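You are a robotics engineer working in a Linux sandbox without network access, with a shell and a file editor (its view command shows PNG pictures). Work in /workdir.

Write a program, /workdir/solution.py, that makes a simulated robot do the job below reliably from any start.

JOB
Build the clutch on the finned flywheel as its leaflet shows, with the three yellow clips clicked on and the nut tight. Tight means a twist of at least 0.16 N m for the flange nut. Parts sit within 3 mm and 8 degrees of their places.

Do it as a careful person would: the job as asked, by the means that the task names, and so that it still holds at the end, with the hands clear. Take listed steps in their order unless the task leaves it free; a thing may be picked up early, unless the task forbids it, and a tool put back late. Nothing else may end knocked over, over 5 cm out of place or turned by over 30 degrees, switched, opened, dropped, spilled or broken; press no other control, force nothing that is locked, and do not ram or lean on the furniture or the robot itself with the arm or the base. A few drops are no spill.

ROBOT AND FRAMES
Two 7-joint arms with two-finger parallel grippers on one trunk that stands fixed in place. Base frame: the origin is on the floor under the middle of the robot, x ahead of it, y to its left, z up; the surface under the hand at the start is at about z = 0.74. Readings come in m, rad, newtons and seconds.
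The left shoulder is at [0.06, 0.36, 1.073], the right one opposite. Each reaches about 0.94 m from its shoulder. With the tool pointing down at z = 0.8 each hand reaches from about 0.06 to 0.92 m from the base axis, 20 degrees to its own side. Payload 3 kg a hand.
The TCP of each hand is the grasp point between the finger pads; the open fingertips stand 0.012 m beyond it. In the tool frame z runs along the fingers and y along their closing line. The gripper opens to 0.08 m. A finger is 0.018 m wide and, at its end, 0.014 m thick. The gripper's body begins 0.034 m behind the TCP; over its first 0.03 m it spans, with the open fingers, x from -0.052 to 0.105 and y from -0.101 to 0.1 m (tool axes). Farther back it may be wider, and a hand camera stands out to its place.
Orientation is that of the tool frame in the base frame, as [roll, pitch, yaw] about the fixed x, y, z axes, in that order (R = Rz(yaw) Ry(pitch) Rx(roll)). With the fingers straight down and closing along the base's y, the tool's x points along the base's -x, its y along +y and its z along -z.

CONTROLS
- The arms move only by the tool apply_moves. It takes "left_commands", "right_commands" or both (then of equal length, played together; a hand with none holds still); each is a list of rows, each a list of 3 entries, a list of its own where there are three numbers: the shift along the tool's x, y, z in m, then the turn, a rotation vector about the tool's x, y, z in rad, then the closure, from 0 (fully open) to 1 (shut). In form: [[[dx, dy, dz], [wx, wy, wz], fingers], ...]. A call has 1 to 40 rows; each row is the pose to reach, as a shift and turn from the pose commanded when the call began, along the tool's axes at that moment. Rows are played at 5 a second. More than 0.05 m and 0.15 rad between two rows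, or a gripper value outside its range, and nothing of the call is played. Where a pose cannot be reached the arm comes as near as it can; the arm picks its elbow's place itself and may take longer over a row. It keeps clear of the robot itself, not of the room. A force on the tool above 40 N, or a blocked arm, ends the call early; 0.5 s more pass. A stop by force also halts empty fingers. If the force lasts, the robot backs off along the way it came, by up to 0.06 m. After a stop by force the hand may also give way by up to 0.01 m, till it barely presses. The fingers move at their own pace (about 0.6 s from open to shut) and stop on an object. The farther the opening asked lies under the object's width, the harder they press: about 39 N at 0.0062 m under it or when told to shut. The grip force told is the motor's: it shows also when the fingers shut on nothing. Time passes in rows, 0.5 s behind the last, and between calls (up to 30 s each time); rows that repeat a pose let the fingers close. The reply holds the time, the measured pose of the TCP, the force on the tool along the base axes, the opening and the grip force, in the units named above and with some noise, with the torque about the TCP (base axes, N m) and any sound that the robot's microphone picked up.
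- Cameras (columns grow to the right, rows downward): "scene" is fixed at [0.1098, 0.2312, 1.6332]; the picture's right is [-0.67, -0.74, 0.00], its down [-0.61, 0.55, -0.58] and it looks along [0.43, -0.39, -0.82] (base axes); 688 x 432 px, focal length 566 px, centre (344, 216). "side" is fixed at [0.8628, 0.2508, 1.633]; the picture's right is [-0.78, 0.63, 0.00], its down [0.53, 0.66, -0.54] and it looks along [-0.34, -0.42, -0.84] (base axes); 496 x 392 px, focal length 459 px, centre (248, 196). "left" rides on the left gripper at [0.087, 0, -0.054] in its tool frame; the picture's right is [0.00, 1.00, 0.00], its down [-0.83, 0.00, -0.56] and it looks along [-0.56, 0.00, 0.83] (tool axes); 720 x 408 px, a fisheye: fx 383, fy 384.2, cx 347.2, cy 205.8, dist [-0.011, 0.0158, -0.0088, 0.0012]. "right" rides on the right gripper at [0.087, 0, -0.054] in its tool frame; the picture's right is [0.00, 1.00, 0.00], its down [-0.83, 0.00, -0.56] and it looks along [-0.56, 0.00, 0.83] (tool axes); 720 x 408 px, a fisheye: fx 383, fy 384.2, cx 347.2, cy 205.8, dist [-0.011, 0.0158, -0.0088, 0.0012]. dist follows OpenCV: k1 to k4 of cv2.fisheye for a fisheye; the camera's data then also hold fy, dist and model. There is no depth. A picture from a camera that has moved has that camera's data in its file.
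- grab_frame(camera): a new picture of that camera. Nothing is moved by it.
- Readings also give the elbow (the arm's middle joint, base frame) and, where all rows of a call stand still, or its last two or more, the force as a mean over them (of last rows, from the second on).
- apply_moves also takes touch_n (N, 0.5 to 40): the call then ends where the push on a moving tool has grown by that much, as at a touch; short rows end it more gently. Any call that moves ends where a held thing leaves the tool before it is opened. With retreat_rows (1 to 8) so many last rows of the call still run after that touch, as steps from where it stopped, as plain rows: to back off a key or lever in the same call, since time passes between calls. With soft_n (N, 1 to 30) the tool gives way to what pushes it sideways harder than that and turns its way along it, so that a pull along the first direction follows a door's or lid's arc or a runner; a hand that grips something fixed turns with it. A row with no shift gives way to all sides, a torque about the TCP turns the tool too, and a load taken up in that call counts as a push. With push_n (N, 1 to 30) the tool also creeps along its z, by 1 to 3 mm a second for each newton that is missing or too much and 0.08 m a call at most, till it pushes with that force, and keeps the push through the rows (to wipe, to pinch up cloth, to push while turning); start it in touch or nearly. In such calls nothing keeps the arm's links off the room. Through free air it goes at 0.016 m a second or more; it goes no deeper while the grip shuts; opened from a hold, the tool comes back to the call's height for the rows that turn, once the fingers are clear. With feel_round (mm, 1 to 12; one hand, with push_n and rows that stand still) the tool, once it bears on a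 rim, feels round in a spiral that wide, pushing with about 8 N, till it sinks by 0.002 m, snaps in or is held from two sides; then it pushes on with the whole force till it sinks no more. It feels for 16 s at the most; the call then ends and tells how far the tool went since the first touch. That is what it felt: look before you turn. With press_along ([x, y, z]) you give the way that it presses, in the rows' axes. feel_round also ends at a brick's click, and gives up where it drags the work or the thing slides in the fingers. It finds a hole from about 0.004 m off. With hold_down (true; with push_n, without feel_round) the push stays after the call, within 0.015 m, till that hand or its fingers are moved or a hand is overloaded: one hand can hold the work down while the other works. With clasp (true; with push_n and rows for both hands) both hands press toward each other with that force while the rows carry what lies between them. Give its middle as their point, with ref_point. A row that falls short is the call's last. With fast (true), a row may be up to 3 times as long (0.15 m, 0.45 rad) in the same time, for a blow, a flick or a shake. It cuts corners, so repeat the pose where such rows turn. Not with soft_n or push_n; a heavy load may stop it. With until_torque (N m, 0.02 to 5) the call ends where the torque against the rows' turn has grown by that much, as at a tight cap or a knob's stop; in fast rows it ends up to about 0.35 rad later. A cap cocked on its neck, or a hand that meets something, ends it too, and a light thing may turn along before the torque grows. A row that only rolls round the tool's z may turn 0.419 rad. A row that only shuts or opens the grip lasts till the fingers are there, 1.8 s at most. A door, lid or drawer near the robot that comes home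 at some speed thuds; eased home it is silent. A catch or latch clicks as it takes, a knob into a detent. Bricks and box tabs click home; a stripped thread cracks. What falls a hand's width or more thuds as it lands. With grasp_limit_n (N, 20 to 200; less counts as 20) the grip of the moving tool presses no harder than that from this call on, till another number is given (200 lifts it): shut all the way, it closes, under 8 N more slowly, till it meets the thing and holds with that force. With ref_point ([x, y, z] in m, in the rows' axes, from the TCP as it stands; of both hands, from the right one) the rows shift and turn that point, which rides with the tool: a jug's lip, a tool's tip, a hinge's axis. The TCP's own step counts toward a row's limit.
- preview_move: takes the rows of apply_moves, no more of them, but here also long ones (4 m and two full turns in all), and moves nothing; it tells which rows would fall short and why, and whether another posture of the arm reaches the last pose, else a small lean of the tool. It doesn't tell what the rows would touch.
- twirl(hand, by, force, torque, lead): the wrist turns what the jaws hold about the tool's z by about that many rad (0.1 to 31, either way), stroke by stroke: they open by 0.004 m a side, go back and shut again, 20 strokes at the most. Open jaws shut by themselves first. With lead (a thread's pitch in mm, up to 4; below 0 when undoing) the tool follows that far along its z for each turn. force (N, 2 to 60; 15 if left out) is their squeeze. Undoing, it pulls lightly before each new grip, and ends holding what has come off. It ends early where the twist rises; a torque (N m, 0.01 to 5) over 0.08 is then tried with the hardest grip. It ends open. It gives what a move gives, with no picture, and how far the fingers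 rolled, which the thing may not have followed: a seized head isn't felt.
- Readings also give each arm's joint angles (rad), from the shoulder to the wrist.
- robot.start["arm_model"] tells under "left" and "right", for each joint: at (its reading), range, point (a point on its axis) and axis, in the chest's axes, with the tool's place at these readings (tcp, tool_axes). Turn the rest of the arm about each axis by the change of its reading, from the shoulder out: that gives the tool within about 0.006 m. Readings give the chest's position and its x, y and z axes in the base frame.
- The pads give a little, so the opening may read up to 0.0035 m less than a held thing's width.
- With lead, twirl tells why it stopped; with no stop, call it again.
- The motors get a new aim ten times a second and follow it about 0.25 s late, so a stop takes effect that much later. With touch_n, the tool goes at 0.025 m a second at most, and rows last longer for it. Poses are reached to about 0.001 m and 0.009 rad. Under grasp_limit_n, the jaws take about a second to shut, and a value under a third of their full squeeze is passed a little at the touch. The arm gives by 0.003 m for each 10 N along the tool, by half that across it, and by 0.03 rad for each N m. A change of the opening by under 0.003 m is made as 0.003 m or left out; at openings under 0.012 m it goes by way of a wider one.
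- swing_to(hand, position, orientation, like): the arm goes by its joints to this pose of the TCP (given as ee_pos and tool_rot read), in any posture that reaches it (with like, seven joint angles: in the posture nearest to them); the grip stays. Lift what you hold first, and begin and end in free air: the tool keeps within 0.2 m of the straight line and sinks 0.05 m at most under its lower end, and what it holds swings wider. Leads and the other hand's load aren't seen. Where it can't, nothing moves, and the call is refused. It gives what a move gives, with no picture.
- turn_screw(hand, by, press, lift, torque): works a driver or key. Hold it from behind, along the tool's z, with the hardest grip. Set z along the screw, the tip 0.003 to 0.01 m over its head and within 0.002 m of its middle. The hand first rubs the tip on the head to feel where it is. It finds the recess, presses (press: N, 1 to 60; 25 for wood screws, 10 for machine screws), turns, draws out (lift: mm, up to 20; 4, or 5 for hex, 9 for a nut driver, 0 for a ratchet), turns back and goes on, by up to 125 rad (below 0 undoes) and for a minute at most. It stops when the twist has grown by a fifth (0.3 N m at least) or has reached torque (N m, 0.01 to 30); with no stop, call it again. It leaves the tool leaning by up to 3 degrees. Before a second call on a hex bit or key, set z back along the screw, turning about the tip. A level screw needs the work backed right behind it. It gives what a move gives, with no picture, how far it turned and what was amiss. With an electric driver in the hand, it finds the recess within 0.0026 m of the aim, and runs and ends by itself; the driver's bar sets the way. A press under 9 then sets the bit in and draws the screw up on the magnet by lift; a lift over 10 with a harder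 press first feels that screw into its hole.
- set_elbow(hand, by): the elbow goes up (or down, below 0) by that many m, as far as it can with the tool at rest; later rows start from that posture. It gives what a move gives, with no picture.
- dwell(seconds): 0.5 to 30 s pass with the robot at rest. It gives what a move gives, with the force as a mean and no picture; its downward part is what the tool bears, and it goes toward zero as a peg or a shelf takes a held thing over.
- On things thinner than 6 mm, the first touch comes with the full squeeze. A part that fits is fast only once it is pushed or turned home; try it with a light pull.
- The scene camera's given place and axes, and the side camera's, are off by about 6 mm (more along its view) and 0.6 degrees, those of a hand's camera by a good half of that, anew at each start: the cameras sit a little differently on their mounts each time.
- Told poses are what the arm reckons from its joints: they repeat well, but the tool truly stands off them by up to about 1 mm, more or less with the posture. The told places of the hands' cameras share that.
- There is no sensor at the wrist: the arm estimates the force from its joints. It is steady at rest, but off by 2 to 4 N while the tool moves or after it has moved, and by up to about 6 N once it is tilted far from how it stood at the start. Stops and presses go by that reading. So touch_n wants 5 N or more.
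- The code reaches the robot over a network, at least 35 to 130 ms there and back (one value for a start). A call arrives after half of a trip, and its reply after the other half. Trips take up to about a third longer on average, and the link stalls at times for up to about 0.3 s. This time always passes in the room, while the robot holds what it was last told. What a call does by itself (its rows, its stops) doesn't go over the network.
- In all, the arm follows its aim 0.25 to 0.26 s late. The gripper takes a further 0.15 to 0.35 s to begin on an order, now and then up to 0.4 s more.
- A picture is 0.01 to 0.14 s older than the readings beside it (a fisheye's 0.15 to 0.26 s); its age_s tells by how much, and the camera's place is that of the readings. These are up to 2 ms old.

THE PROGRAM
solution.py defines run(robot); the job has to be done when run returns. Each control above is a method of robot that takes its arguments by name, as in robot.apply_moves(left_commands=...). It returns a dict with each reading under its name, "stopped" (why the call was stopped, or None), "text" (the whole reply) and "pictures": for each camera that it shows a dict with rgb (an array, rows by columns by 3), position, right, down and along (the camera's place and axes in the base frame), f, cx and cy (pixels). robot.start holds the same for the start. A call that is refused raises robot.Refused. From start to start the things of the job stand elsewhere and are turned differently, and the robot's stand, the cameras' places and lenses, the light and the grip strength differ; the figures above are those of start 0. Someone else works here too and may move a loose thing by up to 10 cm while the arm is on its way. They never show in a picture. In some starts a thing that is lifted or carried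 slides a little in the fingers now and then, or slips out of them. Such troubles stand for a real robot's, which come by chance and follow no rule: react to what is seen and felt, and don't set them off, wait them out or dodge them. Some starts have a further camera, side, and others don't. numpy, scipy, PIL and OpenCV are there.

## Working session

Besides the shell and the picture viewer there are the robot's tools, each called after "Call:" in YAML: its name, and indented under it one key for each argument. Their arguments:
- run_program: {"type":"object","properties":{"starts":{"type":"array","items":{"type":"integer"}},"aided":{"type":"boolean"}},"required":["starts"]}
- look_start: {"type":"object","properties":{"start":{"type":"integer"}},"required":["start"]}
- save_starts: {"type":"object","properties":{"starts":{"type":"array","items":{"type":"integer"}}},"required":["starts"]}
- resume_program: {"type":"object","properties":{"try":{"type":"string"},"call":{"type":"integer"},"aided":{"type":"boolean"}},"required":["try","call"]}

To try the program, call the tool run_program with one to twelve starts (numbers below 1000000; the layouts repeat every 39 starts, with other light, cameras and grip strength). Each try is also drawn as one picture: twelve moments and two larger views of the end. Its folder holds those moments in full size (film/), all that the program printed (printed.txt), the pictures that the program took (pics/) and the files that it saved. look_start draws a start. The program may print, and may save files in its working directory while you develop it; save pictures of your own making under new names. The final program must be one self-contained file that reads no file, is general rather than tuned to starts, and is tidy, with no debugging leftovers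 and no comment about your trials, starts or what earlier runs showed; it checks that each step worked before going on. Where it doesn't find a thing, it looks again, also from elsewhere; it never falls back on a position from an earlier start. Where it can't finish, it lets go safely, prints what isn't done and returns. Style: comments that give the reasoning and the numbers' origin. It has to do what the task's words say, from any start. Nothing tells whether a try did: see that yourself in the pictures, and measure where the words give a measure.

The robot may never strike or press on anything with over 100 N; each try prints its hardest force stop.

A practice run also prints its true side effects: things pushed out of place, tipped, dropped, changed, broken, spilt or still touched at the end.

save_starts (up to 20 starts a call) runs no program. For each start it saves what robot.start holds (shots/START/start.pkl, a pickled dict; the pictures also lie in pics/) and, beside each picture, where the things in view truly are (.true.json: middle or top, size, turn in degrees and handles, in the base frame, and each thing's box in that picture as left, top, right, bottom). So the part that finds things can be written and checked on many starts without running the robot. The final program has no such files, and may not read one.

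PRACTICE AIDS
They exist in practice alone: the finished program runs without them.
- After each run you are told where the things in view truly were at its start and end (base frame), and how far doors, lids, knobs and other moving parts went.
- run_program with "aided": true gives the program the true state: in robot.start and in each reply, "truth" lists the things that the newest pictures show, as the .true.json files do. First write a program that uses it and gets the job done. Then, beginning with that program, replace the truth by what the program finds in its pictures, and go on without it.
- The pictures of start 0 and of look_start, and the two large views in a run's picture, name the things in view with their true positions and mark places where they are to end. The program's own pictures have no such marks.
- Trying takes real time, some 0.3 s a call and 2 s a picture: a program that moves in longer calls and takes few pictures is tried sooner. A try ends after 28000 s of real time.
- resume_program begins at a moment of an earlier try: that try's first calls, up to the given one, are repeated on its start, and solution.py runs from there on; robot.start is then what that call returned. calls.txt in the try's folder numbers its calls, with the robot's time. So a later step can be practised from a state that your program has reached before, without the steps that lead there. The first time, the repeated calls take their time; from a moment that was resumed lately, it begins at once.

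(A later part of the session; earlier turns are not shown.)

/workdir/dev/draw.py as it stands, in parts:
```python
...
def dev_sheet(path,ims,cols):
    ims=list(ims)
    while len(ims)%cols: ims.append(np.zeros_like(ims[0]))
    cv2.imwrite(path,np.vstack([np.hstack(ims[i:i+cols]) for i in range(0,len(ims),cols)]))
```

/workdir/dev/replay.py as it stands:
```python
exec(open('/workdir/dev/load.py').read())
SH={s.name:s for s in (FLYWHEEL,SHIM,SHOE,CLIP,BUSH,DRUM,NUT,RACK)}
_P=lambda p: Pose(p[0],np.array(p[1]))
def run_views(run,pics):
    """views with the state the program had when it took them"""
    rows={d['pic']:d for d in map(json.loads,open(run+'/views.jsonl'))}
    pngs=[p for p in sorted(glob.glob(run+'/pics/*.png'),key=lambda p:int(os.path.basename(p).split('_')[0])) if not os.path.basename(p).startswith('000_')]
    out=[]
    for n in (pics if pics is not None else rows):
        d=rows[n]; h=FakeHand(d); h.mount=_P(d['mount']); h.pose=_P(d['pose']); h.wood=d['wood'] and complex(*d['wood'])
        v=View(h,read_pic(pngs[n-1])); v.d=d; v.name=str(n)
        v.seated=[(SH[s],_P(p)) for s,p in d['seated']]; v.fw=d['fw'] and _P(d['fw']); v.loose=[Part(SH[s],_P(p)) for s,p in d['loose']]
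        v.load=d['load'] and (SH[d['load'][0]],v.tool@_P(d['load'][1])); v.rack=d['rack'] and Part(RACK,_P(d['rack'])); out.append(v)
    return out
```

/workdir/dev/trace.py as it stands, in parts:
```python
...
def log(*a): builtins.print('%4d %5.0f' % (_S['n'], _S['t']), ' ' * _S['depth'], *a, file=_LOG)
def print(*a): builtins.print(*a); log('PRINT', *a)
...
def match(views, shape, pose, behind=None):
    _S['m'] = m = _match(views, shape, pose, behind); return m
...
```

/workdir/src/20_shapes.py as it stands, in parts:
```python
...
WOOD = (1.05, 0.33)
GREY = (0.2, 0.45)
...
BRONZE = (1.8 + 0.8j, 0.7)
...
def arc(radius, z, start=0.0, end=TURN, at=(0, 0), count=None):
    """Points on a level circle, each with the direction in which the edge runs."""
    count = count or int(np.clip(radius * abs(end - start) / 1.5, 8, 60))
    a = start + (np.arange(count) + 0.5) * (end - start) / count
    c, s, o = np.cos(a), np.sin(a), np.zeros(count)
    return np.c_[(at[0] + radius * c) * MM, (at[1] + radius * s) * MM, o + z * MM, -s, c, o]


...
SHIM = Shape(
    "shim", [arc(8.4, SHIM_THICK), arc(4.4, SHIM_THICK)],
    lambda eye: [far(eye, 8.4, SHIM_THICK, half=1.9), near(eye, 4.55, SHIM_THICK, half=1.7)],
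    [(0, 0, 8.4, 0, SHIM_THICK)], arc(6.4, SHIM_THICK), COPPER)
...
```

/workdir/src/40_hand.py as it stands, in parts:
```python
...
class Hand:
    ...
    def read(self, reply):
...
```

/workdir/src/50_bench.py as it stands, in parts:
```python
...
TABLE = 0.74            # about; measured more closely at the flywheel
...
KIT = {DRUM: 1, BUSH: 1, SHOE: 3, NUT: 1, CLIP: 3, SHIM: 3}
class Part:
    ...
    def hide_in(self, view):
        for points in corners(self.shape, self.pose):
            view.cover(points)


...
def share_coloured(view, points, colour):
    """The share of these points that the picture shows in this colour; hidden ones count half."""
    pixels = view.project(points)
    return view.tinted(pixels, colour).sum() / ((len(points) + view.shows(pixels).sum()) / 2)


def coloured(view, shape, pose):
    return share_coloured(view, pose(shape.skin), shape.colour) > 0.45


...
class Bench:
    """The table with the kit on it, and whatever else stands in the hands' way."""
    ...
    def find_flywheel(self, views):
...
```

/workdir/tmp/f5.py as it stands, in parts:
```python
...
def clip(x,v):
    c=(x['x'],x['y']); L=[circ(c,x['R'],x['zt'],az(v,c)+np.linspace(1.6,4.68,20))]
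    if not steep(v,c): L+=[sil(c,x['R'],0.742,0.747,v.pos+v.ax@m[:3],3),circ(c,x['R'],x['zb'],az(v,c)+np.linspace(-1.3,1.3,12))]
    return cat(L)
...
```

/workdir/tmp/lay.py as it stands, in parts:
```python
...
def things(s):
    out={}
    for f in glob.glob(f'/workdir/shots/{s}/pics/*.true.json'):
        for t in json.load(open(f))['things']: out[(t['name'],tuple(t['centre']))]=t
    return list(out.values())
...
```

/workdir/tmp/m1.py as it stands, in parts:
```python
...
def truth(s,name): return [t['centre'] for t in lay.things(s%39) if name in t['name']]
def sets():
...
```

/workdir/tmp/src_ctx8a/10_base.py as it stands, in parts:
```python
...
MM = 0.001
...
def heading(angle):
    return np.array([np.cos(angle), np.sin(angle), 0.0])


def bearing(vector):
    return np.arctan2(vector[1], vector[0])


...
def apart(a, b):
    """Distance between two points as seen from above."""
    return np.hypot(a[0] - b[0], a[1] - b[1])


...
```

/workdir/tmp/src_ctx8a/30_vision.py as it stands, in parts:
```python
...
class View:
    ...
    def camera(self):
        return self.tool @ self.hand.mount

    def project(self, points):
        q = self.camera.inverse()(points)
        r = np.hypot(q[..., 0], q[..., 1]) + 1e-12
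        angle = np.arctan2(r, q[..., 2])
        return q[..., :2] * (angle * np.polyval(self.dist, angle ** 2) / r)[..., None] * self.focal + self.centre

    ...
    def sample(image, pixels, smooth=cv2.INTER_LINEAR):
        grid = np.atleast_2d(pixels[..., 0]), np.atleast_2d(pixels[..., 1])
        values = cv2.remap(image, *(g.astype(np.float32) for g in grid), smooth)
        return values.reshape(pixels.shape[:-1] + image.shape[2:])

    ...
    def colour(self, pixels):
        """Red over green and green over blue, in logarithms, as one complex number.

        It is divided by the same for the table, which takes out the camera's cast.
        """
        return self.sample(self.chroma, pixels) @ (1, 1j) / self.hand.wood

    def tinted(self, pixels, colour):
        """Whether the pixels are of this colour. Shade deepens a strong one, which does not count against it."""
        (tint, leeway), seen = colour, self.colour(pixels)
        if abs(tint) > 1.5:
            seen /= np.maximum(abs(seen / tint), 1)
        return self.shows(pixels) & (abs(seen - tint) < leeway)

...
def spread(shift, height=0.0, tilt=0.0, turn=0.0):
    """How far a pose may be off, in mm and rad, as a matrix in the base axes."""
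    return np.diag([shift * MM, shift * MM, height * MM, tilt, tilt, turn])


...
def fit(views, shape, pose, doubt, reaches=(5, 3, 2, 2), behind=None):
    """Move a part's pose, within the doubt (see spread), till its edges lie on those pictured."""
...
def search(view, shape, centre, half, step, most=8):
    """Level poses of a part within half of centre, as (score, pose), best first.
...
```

```bash
cd /workdir && python3 - <<'E'
import pickle,numpy as np,sys
sys.path.insert(0,'tmp'); import lay
o=pickle.load(open('/workdir/tmp/m1.pkl','rb'))
def near(x):
    s=int(x['run'].split('start')[1]); T=lay.things(s%39); t=min(T,key=lambda t:np.hypot(t['centre'][0]-x['pos'][0],t['centre'][1]-x['pos'][1]))
    return t['name'],round(float(np.hypot(t['centre'][0]-x['pos'][0],t['centre'][1]-x['pos'][1])),3)
bad=[x for x in o if x['d']>0.015 and x['wood']>0.2 and x['score']*x['m']>0.2]
for x in sorted(bad,key=lambda x:-x['score']*x['m']):
    n=near(x)
    if 'bush' in n[0] and n[1]<0.035: continue
    print(x['run'],x['view'],x['pos'],'%.2f %.2f wood %.2f yel %.2f off %.3f'%(x['score'],x['m'],x['wood'],x['yel'],x['off']),n)
good={}
for x in o:
    if x['d']<0.015: good.setdefault((x['run'],round(x['pos'][0]/0.03),round(x['pos'][1]/0.03)),[]).append(x)
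rows=sorted(((max(y['score']*y['m'] for y in v),k,v) for k,v in good.items()),key=lambda r:r[0])
for m,k,v in rows[:14]: print('%.2f'%m,k,[(y['view'],float(y['score']),float(y['m']),float(y['wood']),float(y['yel']),float(y['off'])) for y in v])
print(len(rows), np.percentile([x['yel'] for x in o if x['d']<0.015],[50,90,99,100]))
E
```

```text
/039_start92 0 [0.639, 0.173] 0.43 0.83 wood 0.48 yel 0.47 off 0.224 ('valve cap', 0.01)
/040_start88 0 [0.585, 0.245] 0.47 0.73 wood 0.52 yel 0.45 off 0.172 ('valve cap', 0.013)
/033_start74 5 [0.757, -0.364] 0.57 0.57 wood 0.78 yel 0.18 off 0.203 ('pivot clip', 0.016)
018_start68 11 [0.589, 0.084] 0.53 0.60 wood 0.53 yel 0.00 off 0.174 ('copper shim', 0.003)
/039_start84 5 [0.75, -0.12] 0.73 0.43 wood 0.78 yel 0.17 off 0.233 ('pivot clip', 0.016)
/033_start74 5 [0.791, -0.203] 0.70 0.43 wood 0.80 yel 0.17 off 0.236 ('pivot clip', 0.017)
/033_start74 11 [0.661, -0.048] 0.50 0.60 wood 0.67 yel 0.22 off 0.246 ('clutch shoe', 0.026)
/039_start86 0 [0.581, 0.22] 0.49 0.60 wood 0.60 yel 0.37 off 0.161 ('valve cap', 0.018)
018_start74 2 [0.747, 0.363] 0.40 0.73 wood 0.47 yel 0.48 off 0.197 ('copper shim', 0.327)
/039_start88 0 [0.576, 0.256] 0.49 0.57 wood 0.60 yel 0.37 off 0.164 ('valve cap', 0.019)
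/033_start39 0 [0.599, 0.414] 0.46 0.60 wood 0.45 yel 0.50 off 0.242 ('valve cap', 0.061)
/033_start74 10 [0.791, -0.193] 0.64 0.43 wood 0.77 yel 0.18 off 0.236 ('pivot clip', 0.016)
/039_start92 0 [0.635, 0.26] 0.34 0.80 wood 0.48 yel 0.45 off 0.220 ('valve cap', 0.08)
018_start74 10 [0.79, -0.193] 0.63 0.43 wood 0.77 yel 0.18 off 0.236 ('pivot clip', 0.017)
018_start58 3 [0.584, 0.344] 0.47 0.57 wood 0.58 yel 0.38 off 0.181 ('valve cap', 0.014)
018_start55 4 [0.609, -0.224] 0.52 0.50 wood 0.82 yel 0.10 off 0.197 ('clutch shoe', 0.029)
/033_start40 0 [0.586, 0.338] 0.52 0.50 wood 0.60 yel 0.35 off 0.177 ('valve cap', 0.017)
040_start101 5 [0.695, -0.103] 0.70 0.37 wood 0.82 yel 0.15 off 0.245 ('pivot clip', 0.016)
040_start101 5 [0.693, -0.143] 0.64 0.40 wood 0.83 yel 0.17 off 0.204 ('pivot clip', 0.017)
018_start63 0 [0.687, 0.414] 0.47 0.53 wood 0.58 yel 0.23 off 0.241 ('valve cap', 0.062)
/039_start86 1 [0.578, 0.229] 0.53 0.47 wood 0.60 yel 0.37 off 0.056 ('valve cap', 0.017)
/033_start74 5 [0.797, -0.3] 0.62 0.40 wood 0.78 yel 0.17 off 0.242 ('pivot clip', 0.017)
018_start74 5 [0.792, -0.202] 0.67 0.37 wood 0.80 yel 0.18 off 0.236 ('pivot clip', 0.016)
/039_start88 0 [0.579, 0.188] 0.43 0.57 wood 0.57 yel 0.37 off 0.167 ('valve cap', 0.017)
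018_start55 11 [0.61, -0.216] 0.58 0.40 wood 0.67 yel 0.22 off 0.198 ('clutch shoe', 0.025)
018_start66 2 [0.685, 0.291] 0.58 0.40 wood 0.62 yel 0.35 off 0.133 ('valve cap', 0.016)
018_start74 5 [0.798, -0.3] 0.62 0.37 wood 0.78 yel 0.18 off 0.242 ('pivot clip', 0.016)
/039_start84 0 [0.583, 0.274] 0.43 0.53 wood 0.58 yel 0.38 off 0.173 ('valve cap', 0.014)
040_start100 0 [0.587, 0.408] 0.45 0.50 wood 0.67 yel 0.30 off 0.240 ('valve cap', 0.127)
040_start101 0 [0.635, 0.292] 0.45 0.50 wood 0.60 yel 0.37 off 0.220 ('valve cap', 0.062)
018_start74 11 [0.661, -0.048] 0.56 0.40 wood 0.67 yel 0.22 off 0.246 ('clutch shoe', 0.026)
/040_start98 0 [0.598, 0.412] 0.44 0.50 wood 0.47 yel 0.45 off 0.244 ('valve cap', 0.059)
/039_start88 0 [0.579, 0.247] 0.43 0.50 wood 0.60 yel 0.37 off 0.167 ('valve cap', 0.017)
018_start74 2 [0.732, 0.237] 0.49 0.43 wood 0.55 yel 0.42 off 0.183 ('copper shim', 0.201)
040_start100 0 [0.58, 0.342] 0.49 0.43 wood 0.67 yel 0.30 off 0.174 ('valve cap', 0.063)
/040_start93 0 [0.586, 0.343] 0.52 0.40 wood 0.60 yel 0.37 off 0.177 ('valve cap', 0.063)
/039_start89 0 [0.637, 0.239] 0.36 0.57 wood 0.53 yel 0.42 off 0.226 ('valve cap', 0.011)
018_start55 11 [0.585, 0.01] 0.51 0.40 wood 0.73 yel 0.13 off 0.173 ('clutch shoe', 0.026)
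/039_start90 0 [0.645, 0.268] 0.34 0.60 wood 0.48 yel 0.45 off 0.230 ('valve cap', 0.013)
/033_start39 0 [0.583, 0.27] 0.47 0.43 wood 0.60 yel 0.37 off 0.170 ('valve cap', 0.016)
/039_start86 0 [0.581, 0.292] 0.43 0.47 wood 0.60 yel 0.37 off 0.161 ('valve cap', 0.018)
0.17 ('017_start52', 21, -16) [(4, 0.46, 0.37, 0.77, 0.2, 0.23)]
0.20 ('018_start63', 28, -8) [(6, 0.6, 0.33, 0.8, 0.17, 0.16)]
0.21 ('018_start55', 28, -4) [(7, 0.53, 0.4, 0.8, 0.17, 0.245)]
0.22 ('/040_start93', 21, -6) [(11, 0.59, 0.37, 0.77, 0.2, 0.224)]
0.23 ('/040_start93', 21, -7) [(4, 0.63, 0.37, 0.78, 0.18, 0.226)]
0.23 ('/039_start88', 17, -7) [(4, 0.47, 0.5, 0.82, 0.18, 0.132)]
0.25 ('018_start55', 25, -6) [(5, 0.68, 0.37, 0.78, 0.18, 0.206)]
0.26 ('017_start40', 20, -8) [(4, 0.65, 0.4, 0.8, 0.17, 0.17)]
0.26 ('/039_start86', 21, -9) [(4, 0.66, 0.4, 0.8, 0.17, 0.218)]
0.27 ('017_start48', 21, -6) [(4, 0.72, 0.37, 0.82, 0.17, 0.213)]
0.28 ('/039_start89', 19, -5) [(4, 0.69, 0.4, 0.8, 0.17, 0.187)]
0.29 ('/039_start92', 21, -11) [(4, 0.62, 0.47, 0.78, 0.18, 0.217)]
0.30 ('/039_start90', 27, -6) [(6, 0.57, 0.53, 0.8, 0.17, 0.174)]
0.56 ('018_start68', 23, -9) [(8, 0.62, 0.9, 0.17, 0.06, 0.197)]
115 [0.12 0.2  0.22 0.43]
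```

```bash
cd /workdir && cat > tmp/m2.py <<'E'
exec(open('/workdir/tmp/m1.py').read().split("if __name__")[0])
NAME={'drum':'drum','bush':'bush','shoe':'shoe','nut':'nut','clip':'clip','shim':'shim'}
def find2(views, shape, level,half):
    seen = []
    for view in views:
        ahead = view.camera.pos + 0.13 * heading(bearing(view.camera.axes[:, 2]))
        for score, pose in search(view, shape, np.append(ahead[:2], level), half, max(MM, shape.radius / 30),10):
            pose = fit([view], shape, pose, spread(2, turn=0.05), (3, 2, 2))
            around = arc(shape.radius / MM + 8, 0)[:, :3] + pose(shape.middle)
            if coloured(view, shape, pose) and share_coloured(view, around, WOOD) > 0.2:
                seen.append((score * match([view], shape, pose), pose,score))
    poses = []
    for merit, pose,score in sorted(seen, key=lambda s: -s[0]):
        if merit > 0.2 and all(apart(pose(shape.middle), p[1](shape.middle)) > max(shape.radius, 0.014) for p in poses):
            poses.append((merit,pose,score))
    return poses
part=int(sys.argv[1]); out=[]
for i,(name,views,_) in enumerate(sets()):
    if i%2!=part: continue
    b=Bench(); fw=b.find_flywheel(views)
    for v in views: fw.hide_in(v)
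    s=int(name.split('start')[1])
    for shape in KIT:
        c=find2(views,shape,TABLE+11*MM*(shape is SHIM),0.24); n=KIT[shape]
        tr=truth(s,shape.name)
        for k,(m,p,sc) in enumerate(c[:n+1]):
            d=min([apart(p(shape.middle),t) for t in tr] or [9])
            out.append((name,shape.name,k<n,round(m,2),round(sc,2),round(d,3),p(shape.middle)[:2].round(3).tolist()))
            if k<n:
                for v in views: Part(shape,p).hide_in(v)
        if len(c)<n: out.append((name,shape.name,True,0,0,9,[]))
pickle.dump(out,open('tmp/m2_%d.pkl'%part,'wb'))
E
(OMP_NUM_THREADS=1 python3 tmp/m2.py 0 & OMP_NUM_THREADS=1 python3 tmp/m2.py 1; wait); python3 - <<'E'
import pickle
o=pickle.load(open('/workdir/tmp/m2_0.pkl','rb'))+pickle.load(open('/workdir/tmp/m2_1.pkl','rb'))
print(len({x[0] for x in o}))
for sh in ('drum','bush','shoe','nut','clip','shim'):
    t=sorted([x for x in o if x[1]==sh and x[2]],key=lambda x:x[3]); f=sorted([x for x in o if x[1]==sh and not x[2]],key=lambda x:-x[3])
    print(sh,'true',[(x[0][-7:],float(x[3]),float(x[4]),float(x[5])) for x in t[:5]]); print('   far',[(x[0][-7:],float(x[3]),float(x[5])) for x in t if x[5]>0.015]); print('   false',[(x[0][-7:],float(x[3]),float(x[4]),x[6]) for x in f[:5]])
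E
```

```text
30
drum true [('start55', 0.77, 0.8, 0.001), ('tart100', 0.77, 0.81, 0.0), ('start63', 0.78, 0.8, 0.002), ('start90', 0.79, 0.84, 0.001), ('start92', 0.79, 0.81, 0.001)]
   far []
   false []
bush true [('start93', 0.66, 0.83, 0.002), ('start88', 0.74, 0.92, 0.001), ('start86', 0.75, 0.86, 0.002), ('start88', 0.76, 0.92, 0.001), ('start58', 0.77, 0.88, 0.002)]
   far []
   false [('start63', 0.34, 0.79, [0.707, -0.264]), ('start66', 0.33, 0.82, [0.774, -0.193]), ('tart100', 0.3, 0.83, [0.563, -0.248]), ('start95', 0.28, 0.63, [0.736, 0.083]), ('start74', 0.28, 0.51, [0.74, -0.042])]
shoe true [('start74', 0.74, 0.79, 0.002), ('start74', 0.76, 0.8, 0.003), ('start48', 0.78, 0.83, 0.001), ('start90', 0.79, 0.82, 0.001), ('start60', 0.79, 0.8, 0.001)]
   far []
   false [('start86', 0.46, 0.59, [0.847, -0.064]), ('start98', 0.46, 0.58, [0.85, -0.012]), ('start93', 0.45, 0.57, [0.854, -0.01]), ('start48', 0.44, 0.46, [0.898, -0.014]), ('start60', 0.44, 0.61, [0.846, 0.03])]
nut true [('start55', 0.76, 0.84, 0.001), ('start93', 0.79, 0.82, 0.004), ('start88', 0.84, 0.89, 0.003), ('start88', 0.85, 0.87, 0.003), ('start66', 0.85, 0.87, 0.001)]
   far []
   false [('start84', 0.4, 0.76, [0.597, -0.007]), ('start98', 0.4, 0.8, [0.594, -0.005]), ('start46', 0.36, 0.54, [0.845, 0.043]), ('start46', 0.34, 0.52, [0.846, 0.042]), ('start93', 0.34, 0.81, [0.598, -0.006])]
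clip true [('tart100', 0.81, 0.93, 0.002), ('start88', 0.83, 0.92, 0.001), ('start88', 0.83, 0.92, 0.002), ('start89', 0.83, 0.89, 0.001), ('start93', 0.83, 0.92, 0.002)]
   far []
   false [('start92', 0.36, 0.43, [0.639, 0.173]), ('start88', 0.34, 0.47, [0.585, 0.245]), ('start98', 0.34, 0.48, [0.585, 0.041]), ('start84', 0.33, 0.43, [0.587, 0.084]), ('start68', 0.32, 0.53, [0.589, 0.084])]
shim true [('start57', 0.5, 0.62, 0.002), ('start58', 0.55, 0.63, 0.004), ('start90', 0.55, 0.61, 0.004), ('start58', 0.56, 0.59, 0.005), ('start63', 0.58, 0.58, 0.002)]
   far []
   false [('start86', 0.45, 0.58, [0.655, 0.343]), ('start95', 0.42, 0.56, [0.703, 0.391]), ('tart100', 0.39, 0.55, [0.658, 0.394]), ('start60', 0.39, 0.5, [0.706, 0.395]), ('start55', 0.38, 0.57, [0.754, 0.393])]
```

```bash
cd /workdir && grep -n "PRINT\|find_fallen\|study\|any_way" runs/040_start98/log.txt | head -40 | cut -c1-260; cat dev/draw.py; cat tmp/v.py
```

```text
57:  46    54   find_fallen spots [[963.0, -359.0], [596.0, 283.0], [974.0, -412.0], [682.0, 323.0], [766.0, 329.0], [995.0, -436.0], [598.0, 356.0], [668.0, 391.0], [686.0, 408.0], [663.0, 414.0], [594.0, 417.0]]
637: 459   563  PRINT Setback 1: the bush has left the fingers.
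759: 569   681   find_fallen spots [[619.0, 36.0], [888.0, -345.0], [680.0, 323.0], [376.0, -518.0], [332.0, -502.0], [340.0, -510.0], [323.0, -501.0]]
760: 569   681    study ['bush'] [619.2  35.8]
773: 580   701       any_way bush [607.   17.5] [619.1  16.3  21.7] y57.2 t1.71 merit 0.37 m0.37
774: 580   701    study -> None
775: 580   701    study ['bush'] [680.4 322.9]
786: 590   720       any_way bush [680.7 320.6] [679.8 320.3  28.8] y-116.1 t3.11 merit 0.00 m0.49
787: 590   720       any_way bush [747.7 318.8] [737.7 320.1  10.9] y-93.3 t1.57 merit 0.29 m0.29
788: 590   720    study -> None
789: 590   720    study ['bush'] [ 887.5 -345. ]
796: 595   733       any_way bush [ 887.5 -345. ] [ 881.  -330.    17.7] y170.9 t1.68 merit 0.66 m0.66
797: 595   733    study -> bush [ 881.  -330.    17.7] y170.9 t1.68 ax [ 0.01 -0.99 -0.1 ] 
808: 600   743  PRINT Setback 2: no hand can get at the bush.
929: 709   860   find_fallen spots [[619.0, 37.0], [880.0, -342.0], [920.0, -364.0], [680.0, 323.0], [416.0, -524.0], [380.0, -514.0], [341.0, -494.0], [328.0, -503.0]]
930: 709   860    study ['bush'] [619.4  36.7]
943: 720   880       any_way bush [607.1  18.1] [607.6   2.9  20.8] y-35.5 t2.07 merit 0.33 m0.33
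944: 720   880    study -> None
945: 720   880    study ['bush'] [679.6 323.1]
958: 732   904       any_way bush [681.2 320.7] [679.9 320.2  28.9] y-116.1 t3.10 merit 0.00 m0.47
959: 732   904       any_way bush [747.1 318.2] [735.6 320.3  12.9] y-103.1 t1.40 merit 0.30 m0.30
960: 732   904    study -> None
961: 732   904    study ['bush'] [ 880.  -342.5]
968: 737   916       any_way bush [ 880.  -342.5] [ 878.5 -325.7   14.8] y-177.7 t1.60 merit 0.68 m0.68
969: 737   916    study -> bush [ 878.5 -325.7   14.8] y-177.7 t1.60 ax [ 0.08 -1.   -0.03] 
980: 742   926  PRINT Setback 3: no hand can get at the bush.
1101: 851  1040   find_fallen spots [[619.0, 37.0], [888.0, -346.0], [916.0, -363.0], [680.0, 323.0], [423.0, -504.0], [439.0, -517.0], [417.0, -512.0], [432.0, -526.0], [420.0, -528.0], [376.0, -503.0], [382.0, -520.0], [349.0, -496.0]]
1102: 851  1040    study ['bush'] [619.4  36.8]
1115: 862  1060       any_way bush [608.1  18.1] [619.8  13.2  20. ] y41.3 t1.80 merit 0.37 m0.37
1116: 862  1060    study -> None
1117: 862  1060    study ['bush'] [680.2 322.8]
1130: 874  1082       any_way bush [680.5 320.6] [685.9 322.2  11.2] y176.5 t0.46 merit 0.00 m0.50
1131: 874  1082       any_way bush [747.5 318.7] [738.  319.6   7.3] y-95.0 t1.56 merit 0.28 m0.28
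1132: 874  1082    study -> None
1133: 874  1082    study ['bush'] [ 888.  -345.5]
1140: 879  1095       any_way bush [ 888.  -345.5] [ 883.7 -329.8   13. ] y170.6 t1.68 merit 0.67 m0.67
1141: 879  1095    study -> bush [ 883.7 -329.8   13. ] y170.6 t1.68 ax [ 0.01 -0.99 -0.11] 
1152: 884  1104  PRINT Setback 4: no hand can get at the bush.
1273: 993  1221   find_fallen spots [[620.0, 36.0], [434.0, -506.0], [681.0, 323.0], [436.0, -519.0], [420.0, -516.0], [996.0, -438.0], [383.0, -518.0], [373.0, -512.0], [394.0, -526.0], [375.0, -520.0], [380.0, -525.0], [344.0, -506.0], [333.0, -499.0]]
1274: 993  1221    study ['bush'] [619.9  36.3]
def dev_draw(view,items,centre=None,half=110,sc=3,tag=''):
    rgb=np.clip(np.exp(view.image)-12,0,255)
    im=(255*(rgb[:,:,::-1]/255.)**0.7).astype(np.uint8)
    if centre is None: x0=y0=0; W,H=im.shape[1]*sc,im.shape[0]*sc
    else:
        u=view.project(np.array([centre]))[0]; x0,y0=int(u[0]-half),int(u[1]-half); W=H=2*half*sc
    im=cv2.warpAffine(im,np.array([[sc,0,-x0*sc],[0,sc,-y0*sc]],float),(int(W),int(H)),flags=cv2.INTER_CUBIC)
    for it in items:
        e=it if isinstance(it,np.ndarray) else visible_edges(view,*it)
        if not len(e): continue
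        g=view.misses(e,2)[0]
        for q,gg in zip(view.project(e[:,:3]),g):
            cv2.circle(im,(int(round((q[0]-x0)*sc*16)),int(round((q[1]-y0)*sc*16))),16,(0,255,0) if abs(gg)<1 else (0,0,255),-1,cv2.LINE_AA,4)
    cv2.putText(im,tag,(3,14),0,0.5,(0,255,255),1)
    return im
def dev_sheet(path,ims,cols):
    ims=list(ims)
    while len(ims)%cols: ims.append(np.zeros_like(ims[0]))
    cv2.imwrite(path,np.vstack([np.hstack(ims[i:i+cols]) for i in range(0,len(ims),cols)]))
exec(open('/workdir/dev/replay.py').read())
run=sys.argv[1]; pics=[int(x) for x in sys.argv[2:]]
vs=run_views('runs/'+run,pics)
dev_sheet('tmp/v.png',[dev_draw(v,[],sc=1,tag=v.name) for v in vs],2)
```

```bash
cd /workdir && sed -n 760,773p runs/040_start98/log.txt | grep look | cut -c1-100; sed -n 789,796p runs/040_start98/log.txt | grep look | cut -c1-100;  python3 tmp/v.py 040_start98 $(sed -n 760,773p runs/040_start98/log.txt | grep -o 'pic [0-9]*' | cut -c5-) $(sed -n 789,796p runs/040_start98/log.txt | grep -o 'pic [0-9]*' | cut -c5- | head -1)
```

```text
 574   694     look -> pic 136 yaw -1.83 lean -0.00 elbow [0.27 0.24 1.29]
 577   698     look -> pic 137 yaw -0.52 lean 0.00 elbow [0.27 0.24 1.29]
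 580   701     look -> pic 138 yaw 0.79 lean 0.00 elbow [0.27 0.24 1.29]
 595   733     look -> pic 142 yaw -0.01 lean 0.30 elbow [ 0.34 -0.35  1.24]
```

View /workdir/tmp/v.png

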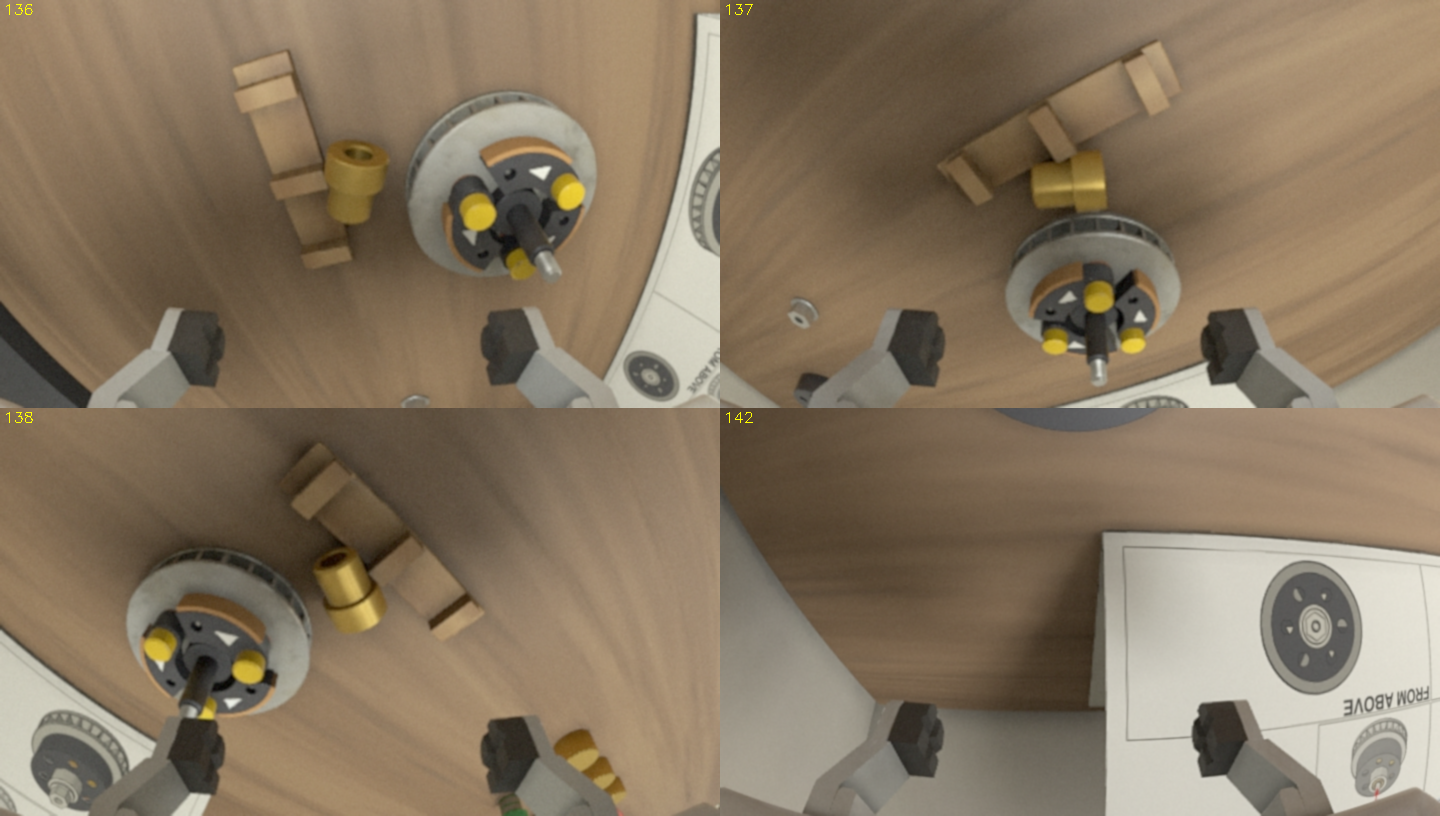

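```bash
cd /workdir && cat > tmp/st.py <<'E'
import re,glob,json
def studies():
    out=[]
    for f in sorted(glob.glob('/workdir/runs/0[3-9]*/log.txt')):
        cur=None
        for l in open(f):
            m=re.search(r' study (\[.*?\]|\w+)? ?\[ *([-\d.]+) +([-\d.]+) *\]',l)
            if m: cur=dict(run=f.split('/')[-2],shapes=re.findall(r'[a-z]+',m.group(1) or ''),place=(float(m.group(2))/1e3,float(m.group(3))/1e3),pics=[]); continue
            if cur:
                m=re.search(r'look -> pic (\d+)',l)
                if m: cur['pics'].append(int(m.group(1)))
                if 'study ->' in l: cur['res']=re.sub(' +',' ',l.split('study ->')[1].strip())[:100]; out.append(cur); cur=None
    return out
if __name__=='__main__':
    for s in studies(): print(s['run'],s['shapes'],s['place'],s['pics'],s['res'])
E
python3 tmp/st.py; grep -c "study" runs/03[2-8]*/log.txt | grep -v ":0"
```

```text
039_start88 ['clip'] (0.5975, -0.09620000000000001) [15, 16, 17] None
039_start88 ['clip'] (0.5976, 0.1819) [18, 19, 20] None
039_start88 ['clip'] (0.6854, 0.22469999999999998) [21, 22, 23] None
039_start88 ['clip'] (0.5975, 0.2556) [24, 25, 26] None
039_start88 ['clip'] (0.7707999999999999, 0.2296) [27, 28, 29] None
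039_start88 ['clip'] (0.5957, 0.32430000000000003) [30, 31, 32] None
039_start88 ['clip'] (0.8887999999999999, -0.4325) [96] None
039_start88 ['clip'] (0.927, -0.439) [97] None
039_start88 ['clip'] (0.9492, -0.4608) [98] None
039_start88 ['clip'] (0.9841, -0.44360000000000005) [] None
039_start88 ['clip'] (1.0108, -0.4767) [] None
039_start88 ['clip'] (0.5956, 0.18230000000000002) [99, 100, 101] None
039_start88 ['clip'] (0.9, -0.435) [117] None
039_start88 ['clip'] (0.9296, -0.44039999999999996) [118] None
039_start88 ['clip'] (0.9825, -0.4525) [] None
039_start88 ['clip'] (1.0077, -0.45589999999999997) [] None
039_start88 ['clip'] (1.0021, -0.4904) [] None
039_start88 ['clip'] (0.5958, 0.1827) [119, 120, 121] None
039_start88 ['clip'] (0.9325, -0.4475) [137] None
039_start88 ['clip'] (0.98, -0.44730000000000003) [] None
039_start88 ['clip'] (1.0148, -0.4745) [] None
039_start88 ['clip'] (0.5956, 0.1824) [138, 139, 140] None
039_start88 ['clip'] (1.0513, -0.024) [] None
039_start88 ['clip'] (0.6838, 0.2246) [141, 142, 143] None
039_start88 ['clip'] (0.9097000000000001, -0.43660000000000004) [159] None
039_start88 ['clip'] (0.9358, -0.4742) [160] None
039_start88 ['clip'] (0.983, -0.454) [] None
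039_start88 ['clip'] (1.0172999999999999, -0.462) [] None
039_start88 ['clip'] (0.5957, 0.1825) [161, 162, 163] None
039_start88 ['clip'] (0.6831, 0.22419999999999998) [164, 165, 166] None
039_start88 ['clip'] (0.8763, -0.43) [182] None
039_start88 ['clip'] (0.9087999999999999, -0.4462) [183] None
039_start88 ['clip'] (0.9366, -0.44380000000000003) [184] None
039_start88 ['clip'] (0.9305, -0.47) [185] None
039_start88 ['clip'] (0.9646, -0.44630000000000003) [] None
039_start88 ['clip'] (0.965, -0.48119999999999996) [] None
039_start88 ['clip'] (0.8833, -0.43139999999999995) [201] None
039_start88 ['clip'] (0.912, -0.438) [202] None
039_start88 ['clip'] (0.9208, -0.4658) [203] None
039_start88 ['clip'] (0.9539, -0.44139999999999996) [] None
039_start88 ['clip'] (0.975, -0.4675) [] None
039_start88 ['clip'] (1.0116, -0.4612) [] None
039_start88 ['clip'] (0.897, -0.4455) [219] None
039_start88 ['clip'] (0.9335, -0.4417) [220] None
039_start88 ['clip'] (0.9515, -0.4665) [] None
039_start88 ['clip'] (0.9808, -0.4517) [] None
039_start88 ['clip'] (1.0212999999999999, -0.4612) [] None
039_start88 ['clip'] (0.5958, 0.18230000000000002) [221, 222, 223] None
039_start88 ['clip'] (0.8829, -0.435) [239] None
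039_start88 ['clip'] (0.9375, -0.0875) [] None
039_start88 ['clip'] (0.9555, -0.44360000000000005) [] None
039_start88 ['clip'] (0.5952999999999999, 0.1824) [240, 241, 242] None
039_start88 ['clip'] (1.0212999999999999, -0.4824) [] None
039_start88 ['clip'] (0.6838, 0.22469999999999998) [243, 244, 245] None
039_start88 ['clip'] (0.9466, -0.4446) [] None
039_start88 ['clip'] (1.0123, -0.4598) [] None
039_start88 ['clip'] (0.5956, 0.18230000000000002) [261, 262, 263] None
039_start88 ['clip'] (0.6832999999999999, 0.225) [264, 265, 266] None
039_start88 ['clip'] (0.7686000000000001, 0.2292) [267, 268, 269] None
039_start88 ['clip'] (0.596, 0.2559) [270, 271, 272] None
039_start88 ['clip'] (0.9536, -0.44110000000000005) [] None
039_start88 ['clip'] (0.9887999999999999, -0.445) [] None
039_start88 ['clip'] (0.9883, -0.4992) [] None
039_start88 ['clip'] (0.5957, 0.1824) [288, 289, 290] None
039_start88 ['clip'] (1.0225, -0.4725) [] None
039_start88 ['clip'] (0.6835, 0.2248) [291, 292, 293] None
039_start88 ['clip'] (0.884, -0.434) [309] None
039_start88 ['clip'] (0.9184, -0.4398) [310] None
039_start88 ['clip'] (0.9344, -0.4694) [311] None
039_start88 ['clip'] (0.9702999999999999, -0.4467) [] None
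039_start88 ['clip'] (0.9796, -0.4835) [] None
039_start88 ['clip'] (0.5955, 0.1822) [312, 313, 314] None
039_start90 ['clip'] (1.031, -0.364) [] None
039_start90 ['clip'] (0.2857, -0.1446) [88, 89, 90] None
039_start90 ['clip'] (0.282, -0.10579999999999999) [91, 92, 93] None
039_start90 ['clip'] (0.28, -0.07) [94, 95, 96] None
039_start90 ['clip'] (1.0642, -0.3783) [] None
039_start90 ['clip'] (0.2875, -0.0125) [97, 98, 99] None
039_start90 ['nut'] (0.2825, -0.13) [183, 184, 185] None
039_start90 ['nut'] (0.2792, -0.08170000000000001) [186, 187, 188] None
039_start90 ['nut'] (0.9994, -0.36939999999999995) [] None
039_start90 ['nut'] (0.7342000000000001, 0.3261) [189, 190, 191] None
039_start90 ['nut'] (1.0515999999999999, -0.38180000000000003) [] None
040_start88 ['clip'] (0.5942000000000001, 0.2545) [117, 118, 119] None
040_start88 ['clip'] (0.5858, 0.24530000000000002) [162, 163, 164] None
040_start88 ['clip'] (0.5942999999999999, 0.255) [201, 202, 203] None
040_start88 ['clip'] (0.5945, 0.2551) [243, 244, 245] None
040_start88 ['clip'] (0.5942999999999999, 0.2551) [284, 285, 286] None
040_start88 ['clip'] (0.5942999999999999, 0.2548) [325, 326, 327] None
040_start88 ['clip'] (0.5946, 0.2551) [403, 404, 405] None
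040_start88 ['clip'] (0.5946, 0.2553) [445, 446, 447] None
040_start88 ['clip'] (0.5945, 0.2554) [487, 488, 489] None
040_start88 ['clip'] (0.584, 0.1722) [533, 534, 535] None
040_start98 ['bush'] (0.6192000000000001, 0.0358) [136, 137, 138] None
040_start98 ['bush'] (0.6804, 0.32289999999999996) [139, 140, 141] None
040_start98 ['bush'] (0.8875, -0.345) [142] bush [ 881. -330. 17.7] y170.9 t1.68 ax [ 0.01 -0.99 -0.1 ]
040_start98 ['bush'] (0.6194, 0.0367) [178, 179, 180] None
040_start98 ['bush'] (0.6796, 0.3231) [181, 182, 183] None
040_start98 ['bush'] (0.88, -0.3425) [184] bush [ 878.5 -325.7 14.8] y-177.7 t1.60 ax [ 0.08 -1. -0.03]
040_start98 ['bush'] (0.6194, 0.0368) [220, 221, 222] None
040_start98 ['bush'] (0.6802, 0.32280000000000003) [223, 224, 225] None
040_start98 ['bush'] (0.888, -0.3455) [226] bush [ 883.7 -329.8 13. ] y170.6 t1.68 ax [ 0.01 -0.99 -0.11]
040_start98 ['bush'] (0.6199, 0.0363) [262, 263, 264] None
040_start98 ['bush'] (0.6807000000000001, 0.3232) [265, 266, 267] None
040_start98 ['bush'] (0.4342, -0.5058) [268] None
040_start98 ['bush'] (0.3733, -0.5117) [269] None
040_start98 ['bush'] (0.3942, -0.5257999999999999) [270] None
040_start98 ['bush'] (0.3333, -0.499) [271] None
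040_start98 ['bush'] (0.6195, 0.0365) [309, 310, 311] None
040_start98 ['bush'] (0.6797000000000001, 0.323) [312, 313, 314] None
040_start98 ['bush'] (0.3792, -0.5092) [315] None
040_start98 ['bush'] (0.3385, -0.507) [316] None
040_start98 ['bush'] (0.6193, 0.0362) [354, 355, 356] None
040_start98 ['bush'] (0.6795, 0.32289999999999996) [357, 358, 359] None
040_start98 ['bush'] (0.32580000000000003, -0.4983) [360] None
040_start98 ['bush'] (0.6195, 0.036) [398, 399, 400] None
040_start98 ['bush'] (0.6794, 0.32330000000000003) [401, 402, 403] None
040_start98 ['bush'] (0.6197, 0.0359) [441, 442, 443] None
040_start98 ['bush'] (0.6625, 0.41) [444, 445, 446] None
040_start98 ['bush'] (0.9743999999999999, -0.4119) [] None
040_start98 ['bush'] (0.9995, -0.4433) [] None
040_start98 ['bush'] (0.4162, -0.51) [447] bush [ 416.3 -496.8 29.1] y-121.9 t2.51 ax [-0. 0.59 -0.8 ]
040_start98 ['bush'] (0.6191, 0.0362) [484, 485, 486] None
040_start98 ['bush'] (0.9223, -0.36810000000000004) [487] None
040_start98 ['bush'] (0.9975, -0.44289999999999996) [] None
040_start98 ['bush'] (0.395, -0.515) [488] None
040_start98 ['bush'] (0.3496, -0.5046) [489] None
040_start98 ['bush'] (0.6193, 0.0364) [524, 525, 526] None
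040_start98 ['bush'] (0.9955, -0.4335) [] None
040_start98 ['bush'] (0.4172, -0.5108) [527] None
040_start98 ['bush'] (0.3808, -0.5083) [528] None
040_start98 ['bush'] (0.3281, -0.5044) [529] bush [ 327.7 -495.1 29.7] y-123.9 t2.52 ax [-0. 0.58 -0.81]
runs/034_start40/log.txt:2
runs/035_start40/log.txt:22
runs/037_start44/log.txt:2
runs/037_start46/log.txt:34
runs/038_start41/log.txt:28
runs/038_start44/log.txt:28
```

```bash
cd /workdir && cat > tmp/m3.py <<'E'
exec(open('/workdir/dev/replay.py').read())
def st(v,pts,tag):
    c=v.colour(v.project(pts)); print(tag,v.name,'re',np.percentile(c.real,[5,50,95]).round(2),'im',np.percentile(c.imag,[5,50,95]).round(2),'lum',np.exp(v.sample(v.image,v.project(pts))).mean().round()-12)
g=lambda c,r,z:np.array([(c[0]+x,c[1]+y,0.74+z) for x in np.arange(-r,r,0.001) for y in np.arange(-r,r,0.001)])
for v in run_views('runs/040_start98',[142]): st(v,g((0.881,-0.345),0.01,0.0),'shade')
for v in run_views('runs/040_start98',[447]): st(v,g((0.416,-0.51),0.01,0.0),'shade')
for v in run_views('runs/040_start98',[529]): st(v,g((0.328,-0.505),0.01,0.0),'shade')
for v in run_views('runs/040_start98',[136,137,138]): st(v,g((0.62,0.036),0.007,0.018),'bush'); st(v,g((0.607,0.0175),0.005,0.004),'spot')
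vs=run_views('runs/040_start98',[136,137,138]); 
ims=[]
for v in vs:
    grid=g((0.62,0.036),0.07,0.004); n=int(len(grid)**.5); px=v.project(grid).reshape(n,n,2)
    im=(np.clip(np.exp(v.sample(v.image,px))-12,0,255)[...,::-1]).astype(np.uint8); ims.append(cv2.resize(im,None,fx=3,fy=3))
for v in vs:
    px=v.project(grid).reshape(n,n,2); m=np.stack([v.tinted(px,WOOD),v.tinted(px,BRONZE),v.tinted(px,GREY)],-1).astype(np.uint8)*255; ims.append(cv2.resize(m,None,fx=3,fy=3,interpolation=0))
dev_sheet('tmp/v.png',ims,3)
E
python3 tmp/m3.py
```

```text
shade 142 re [1.4  1.57 1.68] im [0.05 0.17 0.27] lum 34.0
shade 447 re [1.45 1.53 1.59] im [0.12 0.19 0.28] lum 46.0
shade 529 re [1.5  1.56 1.63] im [0.12 0.18 0.23] lum 44.0
bush 136 re [2.3  2.41 2.59] im [0.83 0.89 0.98] lum 71.0
spot 136 re [2.1  2.47 2.61] im [0.48 0.89 0.95] lum 58.0
bush 137 re [2.05 2.36 2.74] im [0.79 0.87 1.08] lum 78.0
spot 137 re [1.63 1.77 3.02] im [0.09 0.17 0.93] lum 33.0
bush 138 re [1.96 2.35 3.48] im [0.75 0.86 1.24] lum 90.0
spot 138 re [1.44 1.62 2.32] im [0.01 0.12 0.36] lum 30.0
```

View /workdir/tmp/v.png

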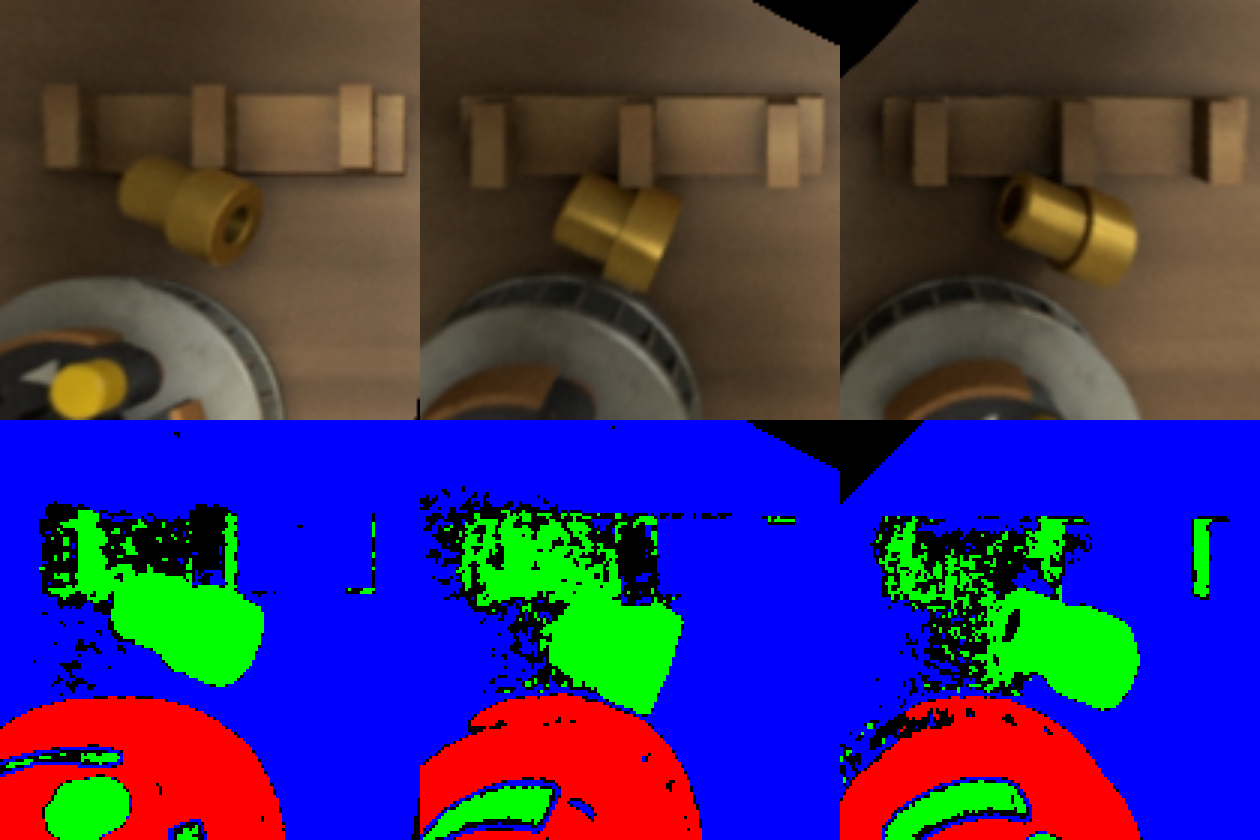

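```bash
cd /workdir && python3 - <<'E'
import glob,re,numpy as np
for f in sorted(glob.glob('runs/0[34][039]*/log.txt')):
    try: z=np.load(f.replace('log.txt','map.npz'))
    except: continue
    e=[(int(m.group(2)),m.group(1)) for m in re.finditer(r'\. ([lr]) .* e(-?\d+) ',open(f).read())]
    if not e: continue
    b=z['bare']; 
    print(f[5:17],'elbow r',min([x for x,s in e if s=='r']),'l',max([x for x,s in e if s=='l']),'bare y',b[:,1].min().round(3),b[:,1].max().round(3),'x',b[:,0].min().round(3),b[:,0].max().round(3))
E
grep -n "out of reach\|blocked" runs/040_start98/log.txt | head -8 | cut -c1-250; grep -n "F \[.*\(force\|stopped\)" runs/040_start93/log.txt | grep -v "touch" | cut -c1-220 | head
```

```text
033_start39/ elbow r -366 l 392 bare y -0.48 0.6 x 0.3 0.98
033_start40/ elbow r -368 l 393 bare y -0.48 0.6 x 0.3 0.98
033_start46/ elbow r -368 l 392 bare y -0.48 0.6 x 0.3 0.98
033_start48/ elbow r -367 l 392 bare y -0.48 0.6 x 0.34 1.04
033_start58/ elbow r -366 l 392 bare y -0.48 0.6 x 0.3 0.99
033_start74/ elbow r -368 l 392 bare y -0.53 0.6 x 0.44 1.09
039_start84/ elbow r -386 l 392 bare y -0.48 0.6 x 0.3 0.99
039_start86/ elbow r -396 l 391 bare y -0.53 0.6 x 0.3 0.98
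039_start88/ elbow r -432 l 393 bare y -0.58 0.6 x 0.3 0.98
039_start89/ elbow r -409 l 392 bare y -0.53 0.6 x 0.31 1.03
039_start90/ elbow r -401 l 392 bare y -0.48 0.6 x 0.34 1.03
039_start92/ elbow r -397 l 392 bare y -0.58 0.6 x 0.35 1.03
040_start100 elbow r -398 l 392 bare y -0.48 0.6 x 0.3 0.98
040_start101 elbow r -411 l 392 bare y -0.53 0.6 x 0.34 1.03
040_start88/ elbow r -432 l 393 bare y -0.58 0.6 x 0.3 0.98
040_start93/ elbow r -389 l 391 bare y -0.49 0.6 x 0.3 0.99
040_start95/ elbow r -396 l 391 bare y -0.48 0.6 x 0.34 1.03
040_start98/ elbow r -378 l 394 bare y -0.48 0.6 x 0.3 0.98
2285:1813  2304     . r [ 331.7 -432.9  124.1] o80.0 F [-1.5, -0.3, 0.4] Tz 0.05 e-44  ['right hand out of reach, approached as far as the arm can: row 2 (row 2: joint 4 at its end (1 is at the shoul']
2286:1814  2304     . r [ 332.9 -431.3  129.4] o80.0 F [-0.2, -0.2, -0.7] Tz 0.0 e-45  ['right hand out of reach, approached as far as the arm can: row 1 (row 1: joint 4 at its end (1 is at the shoul']
2293:1816  2307    . r [ 333.5 -428.4  140.1] o80.0 F [0.0, 0.0, -0.7] Tz -0.04 e-46  ['right hand out of reach, approached as far as the arm can: row 1 (row 1: joint 4 at its end (1 is at the shoul']
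2294:1817  2308    . r [ 334.  -426.3  145.8] o80.0 F [0.1, -1.6, 0.0] Tz -0.02 e-53  ['right hand out of reach, approached as far as the arm can: row 1 (row 1: joint 2, 4 at its end (1 is at the sh']
523: 382   436   . r [443.7 -95.8  46. ] o13.1 F [-1.7, 1.9, 1.4] Tz -0.01 e-271 {'push_n': 27} ['heard: snap', 'stopped in row 7 (right hand): the force on the tool passed its limit at 45 N (the readings are from after 
827: 609   754     . r [464.7 -77.3  78.5] o18.6 F [-1.9, 1.8, 1.2] Tz -0.03 e-273 {'push_n': 15, 'until_torque': 0.3} ['stopped in row 12 (right hand): the torque grew by the amount asked; the commanded pose is now the 
```

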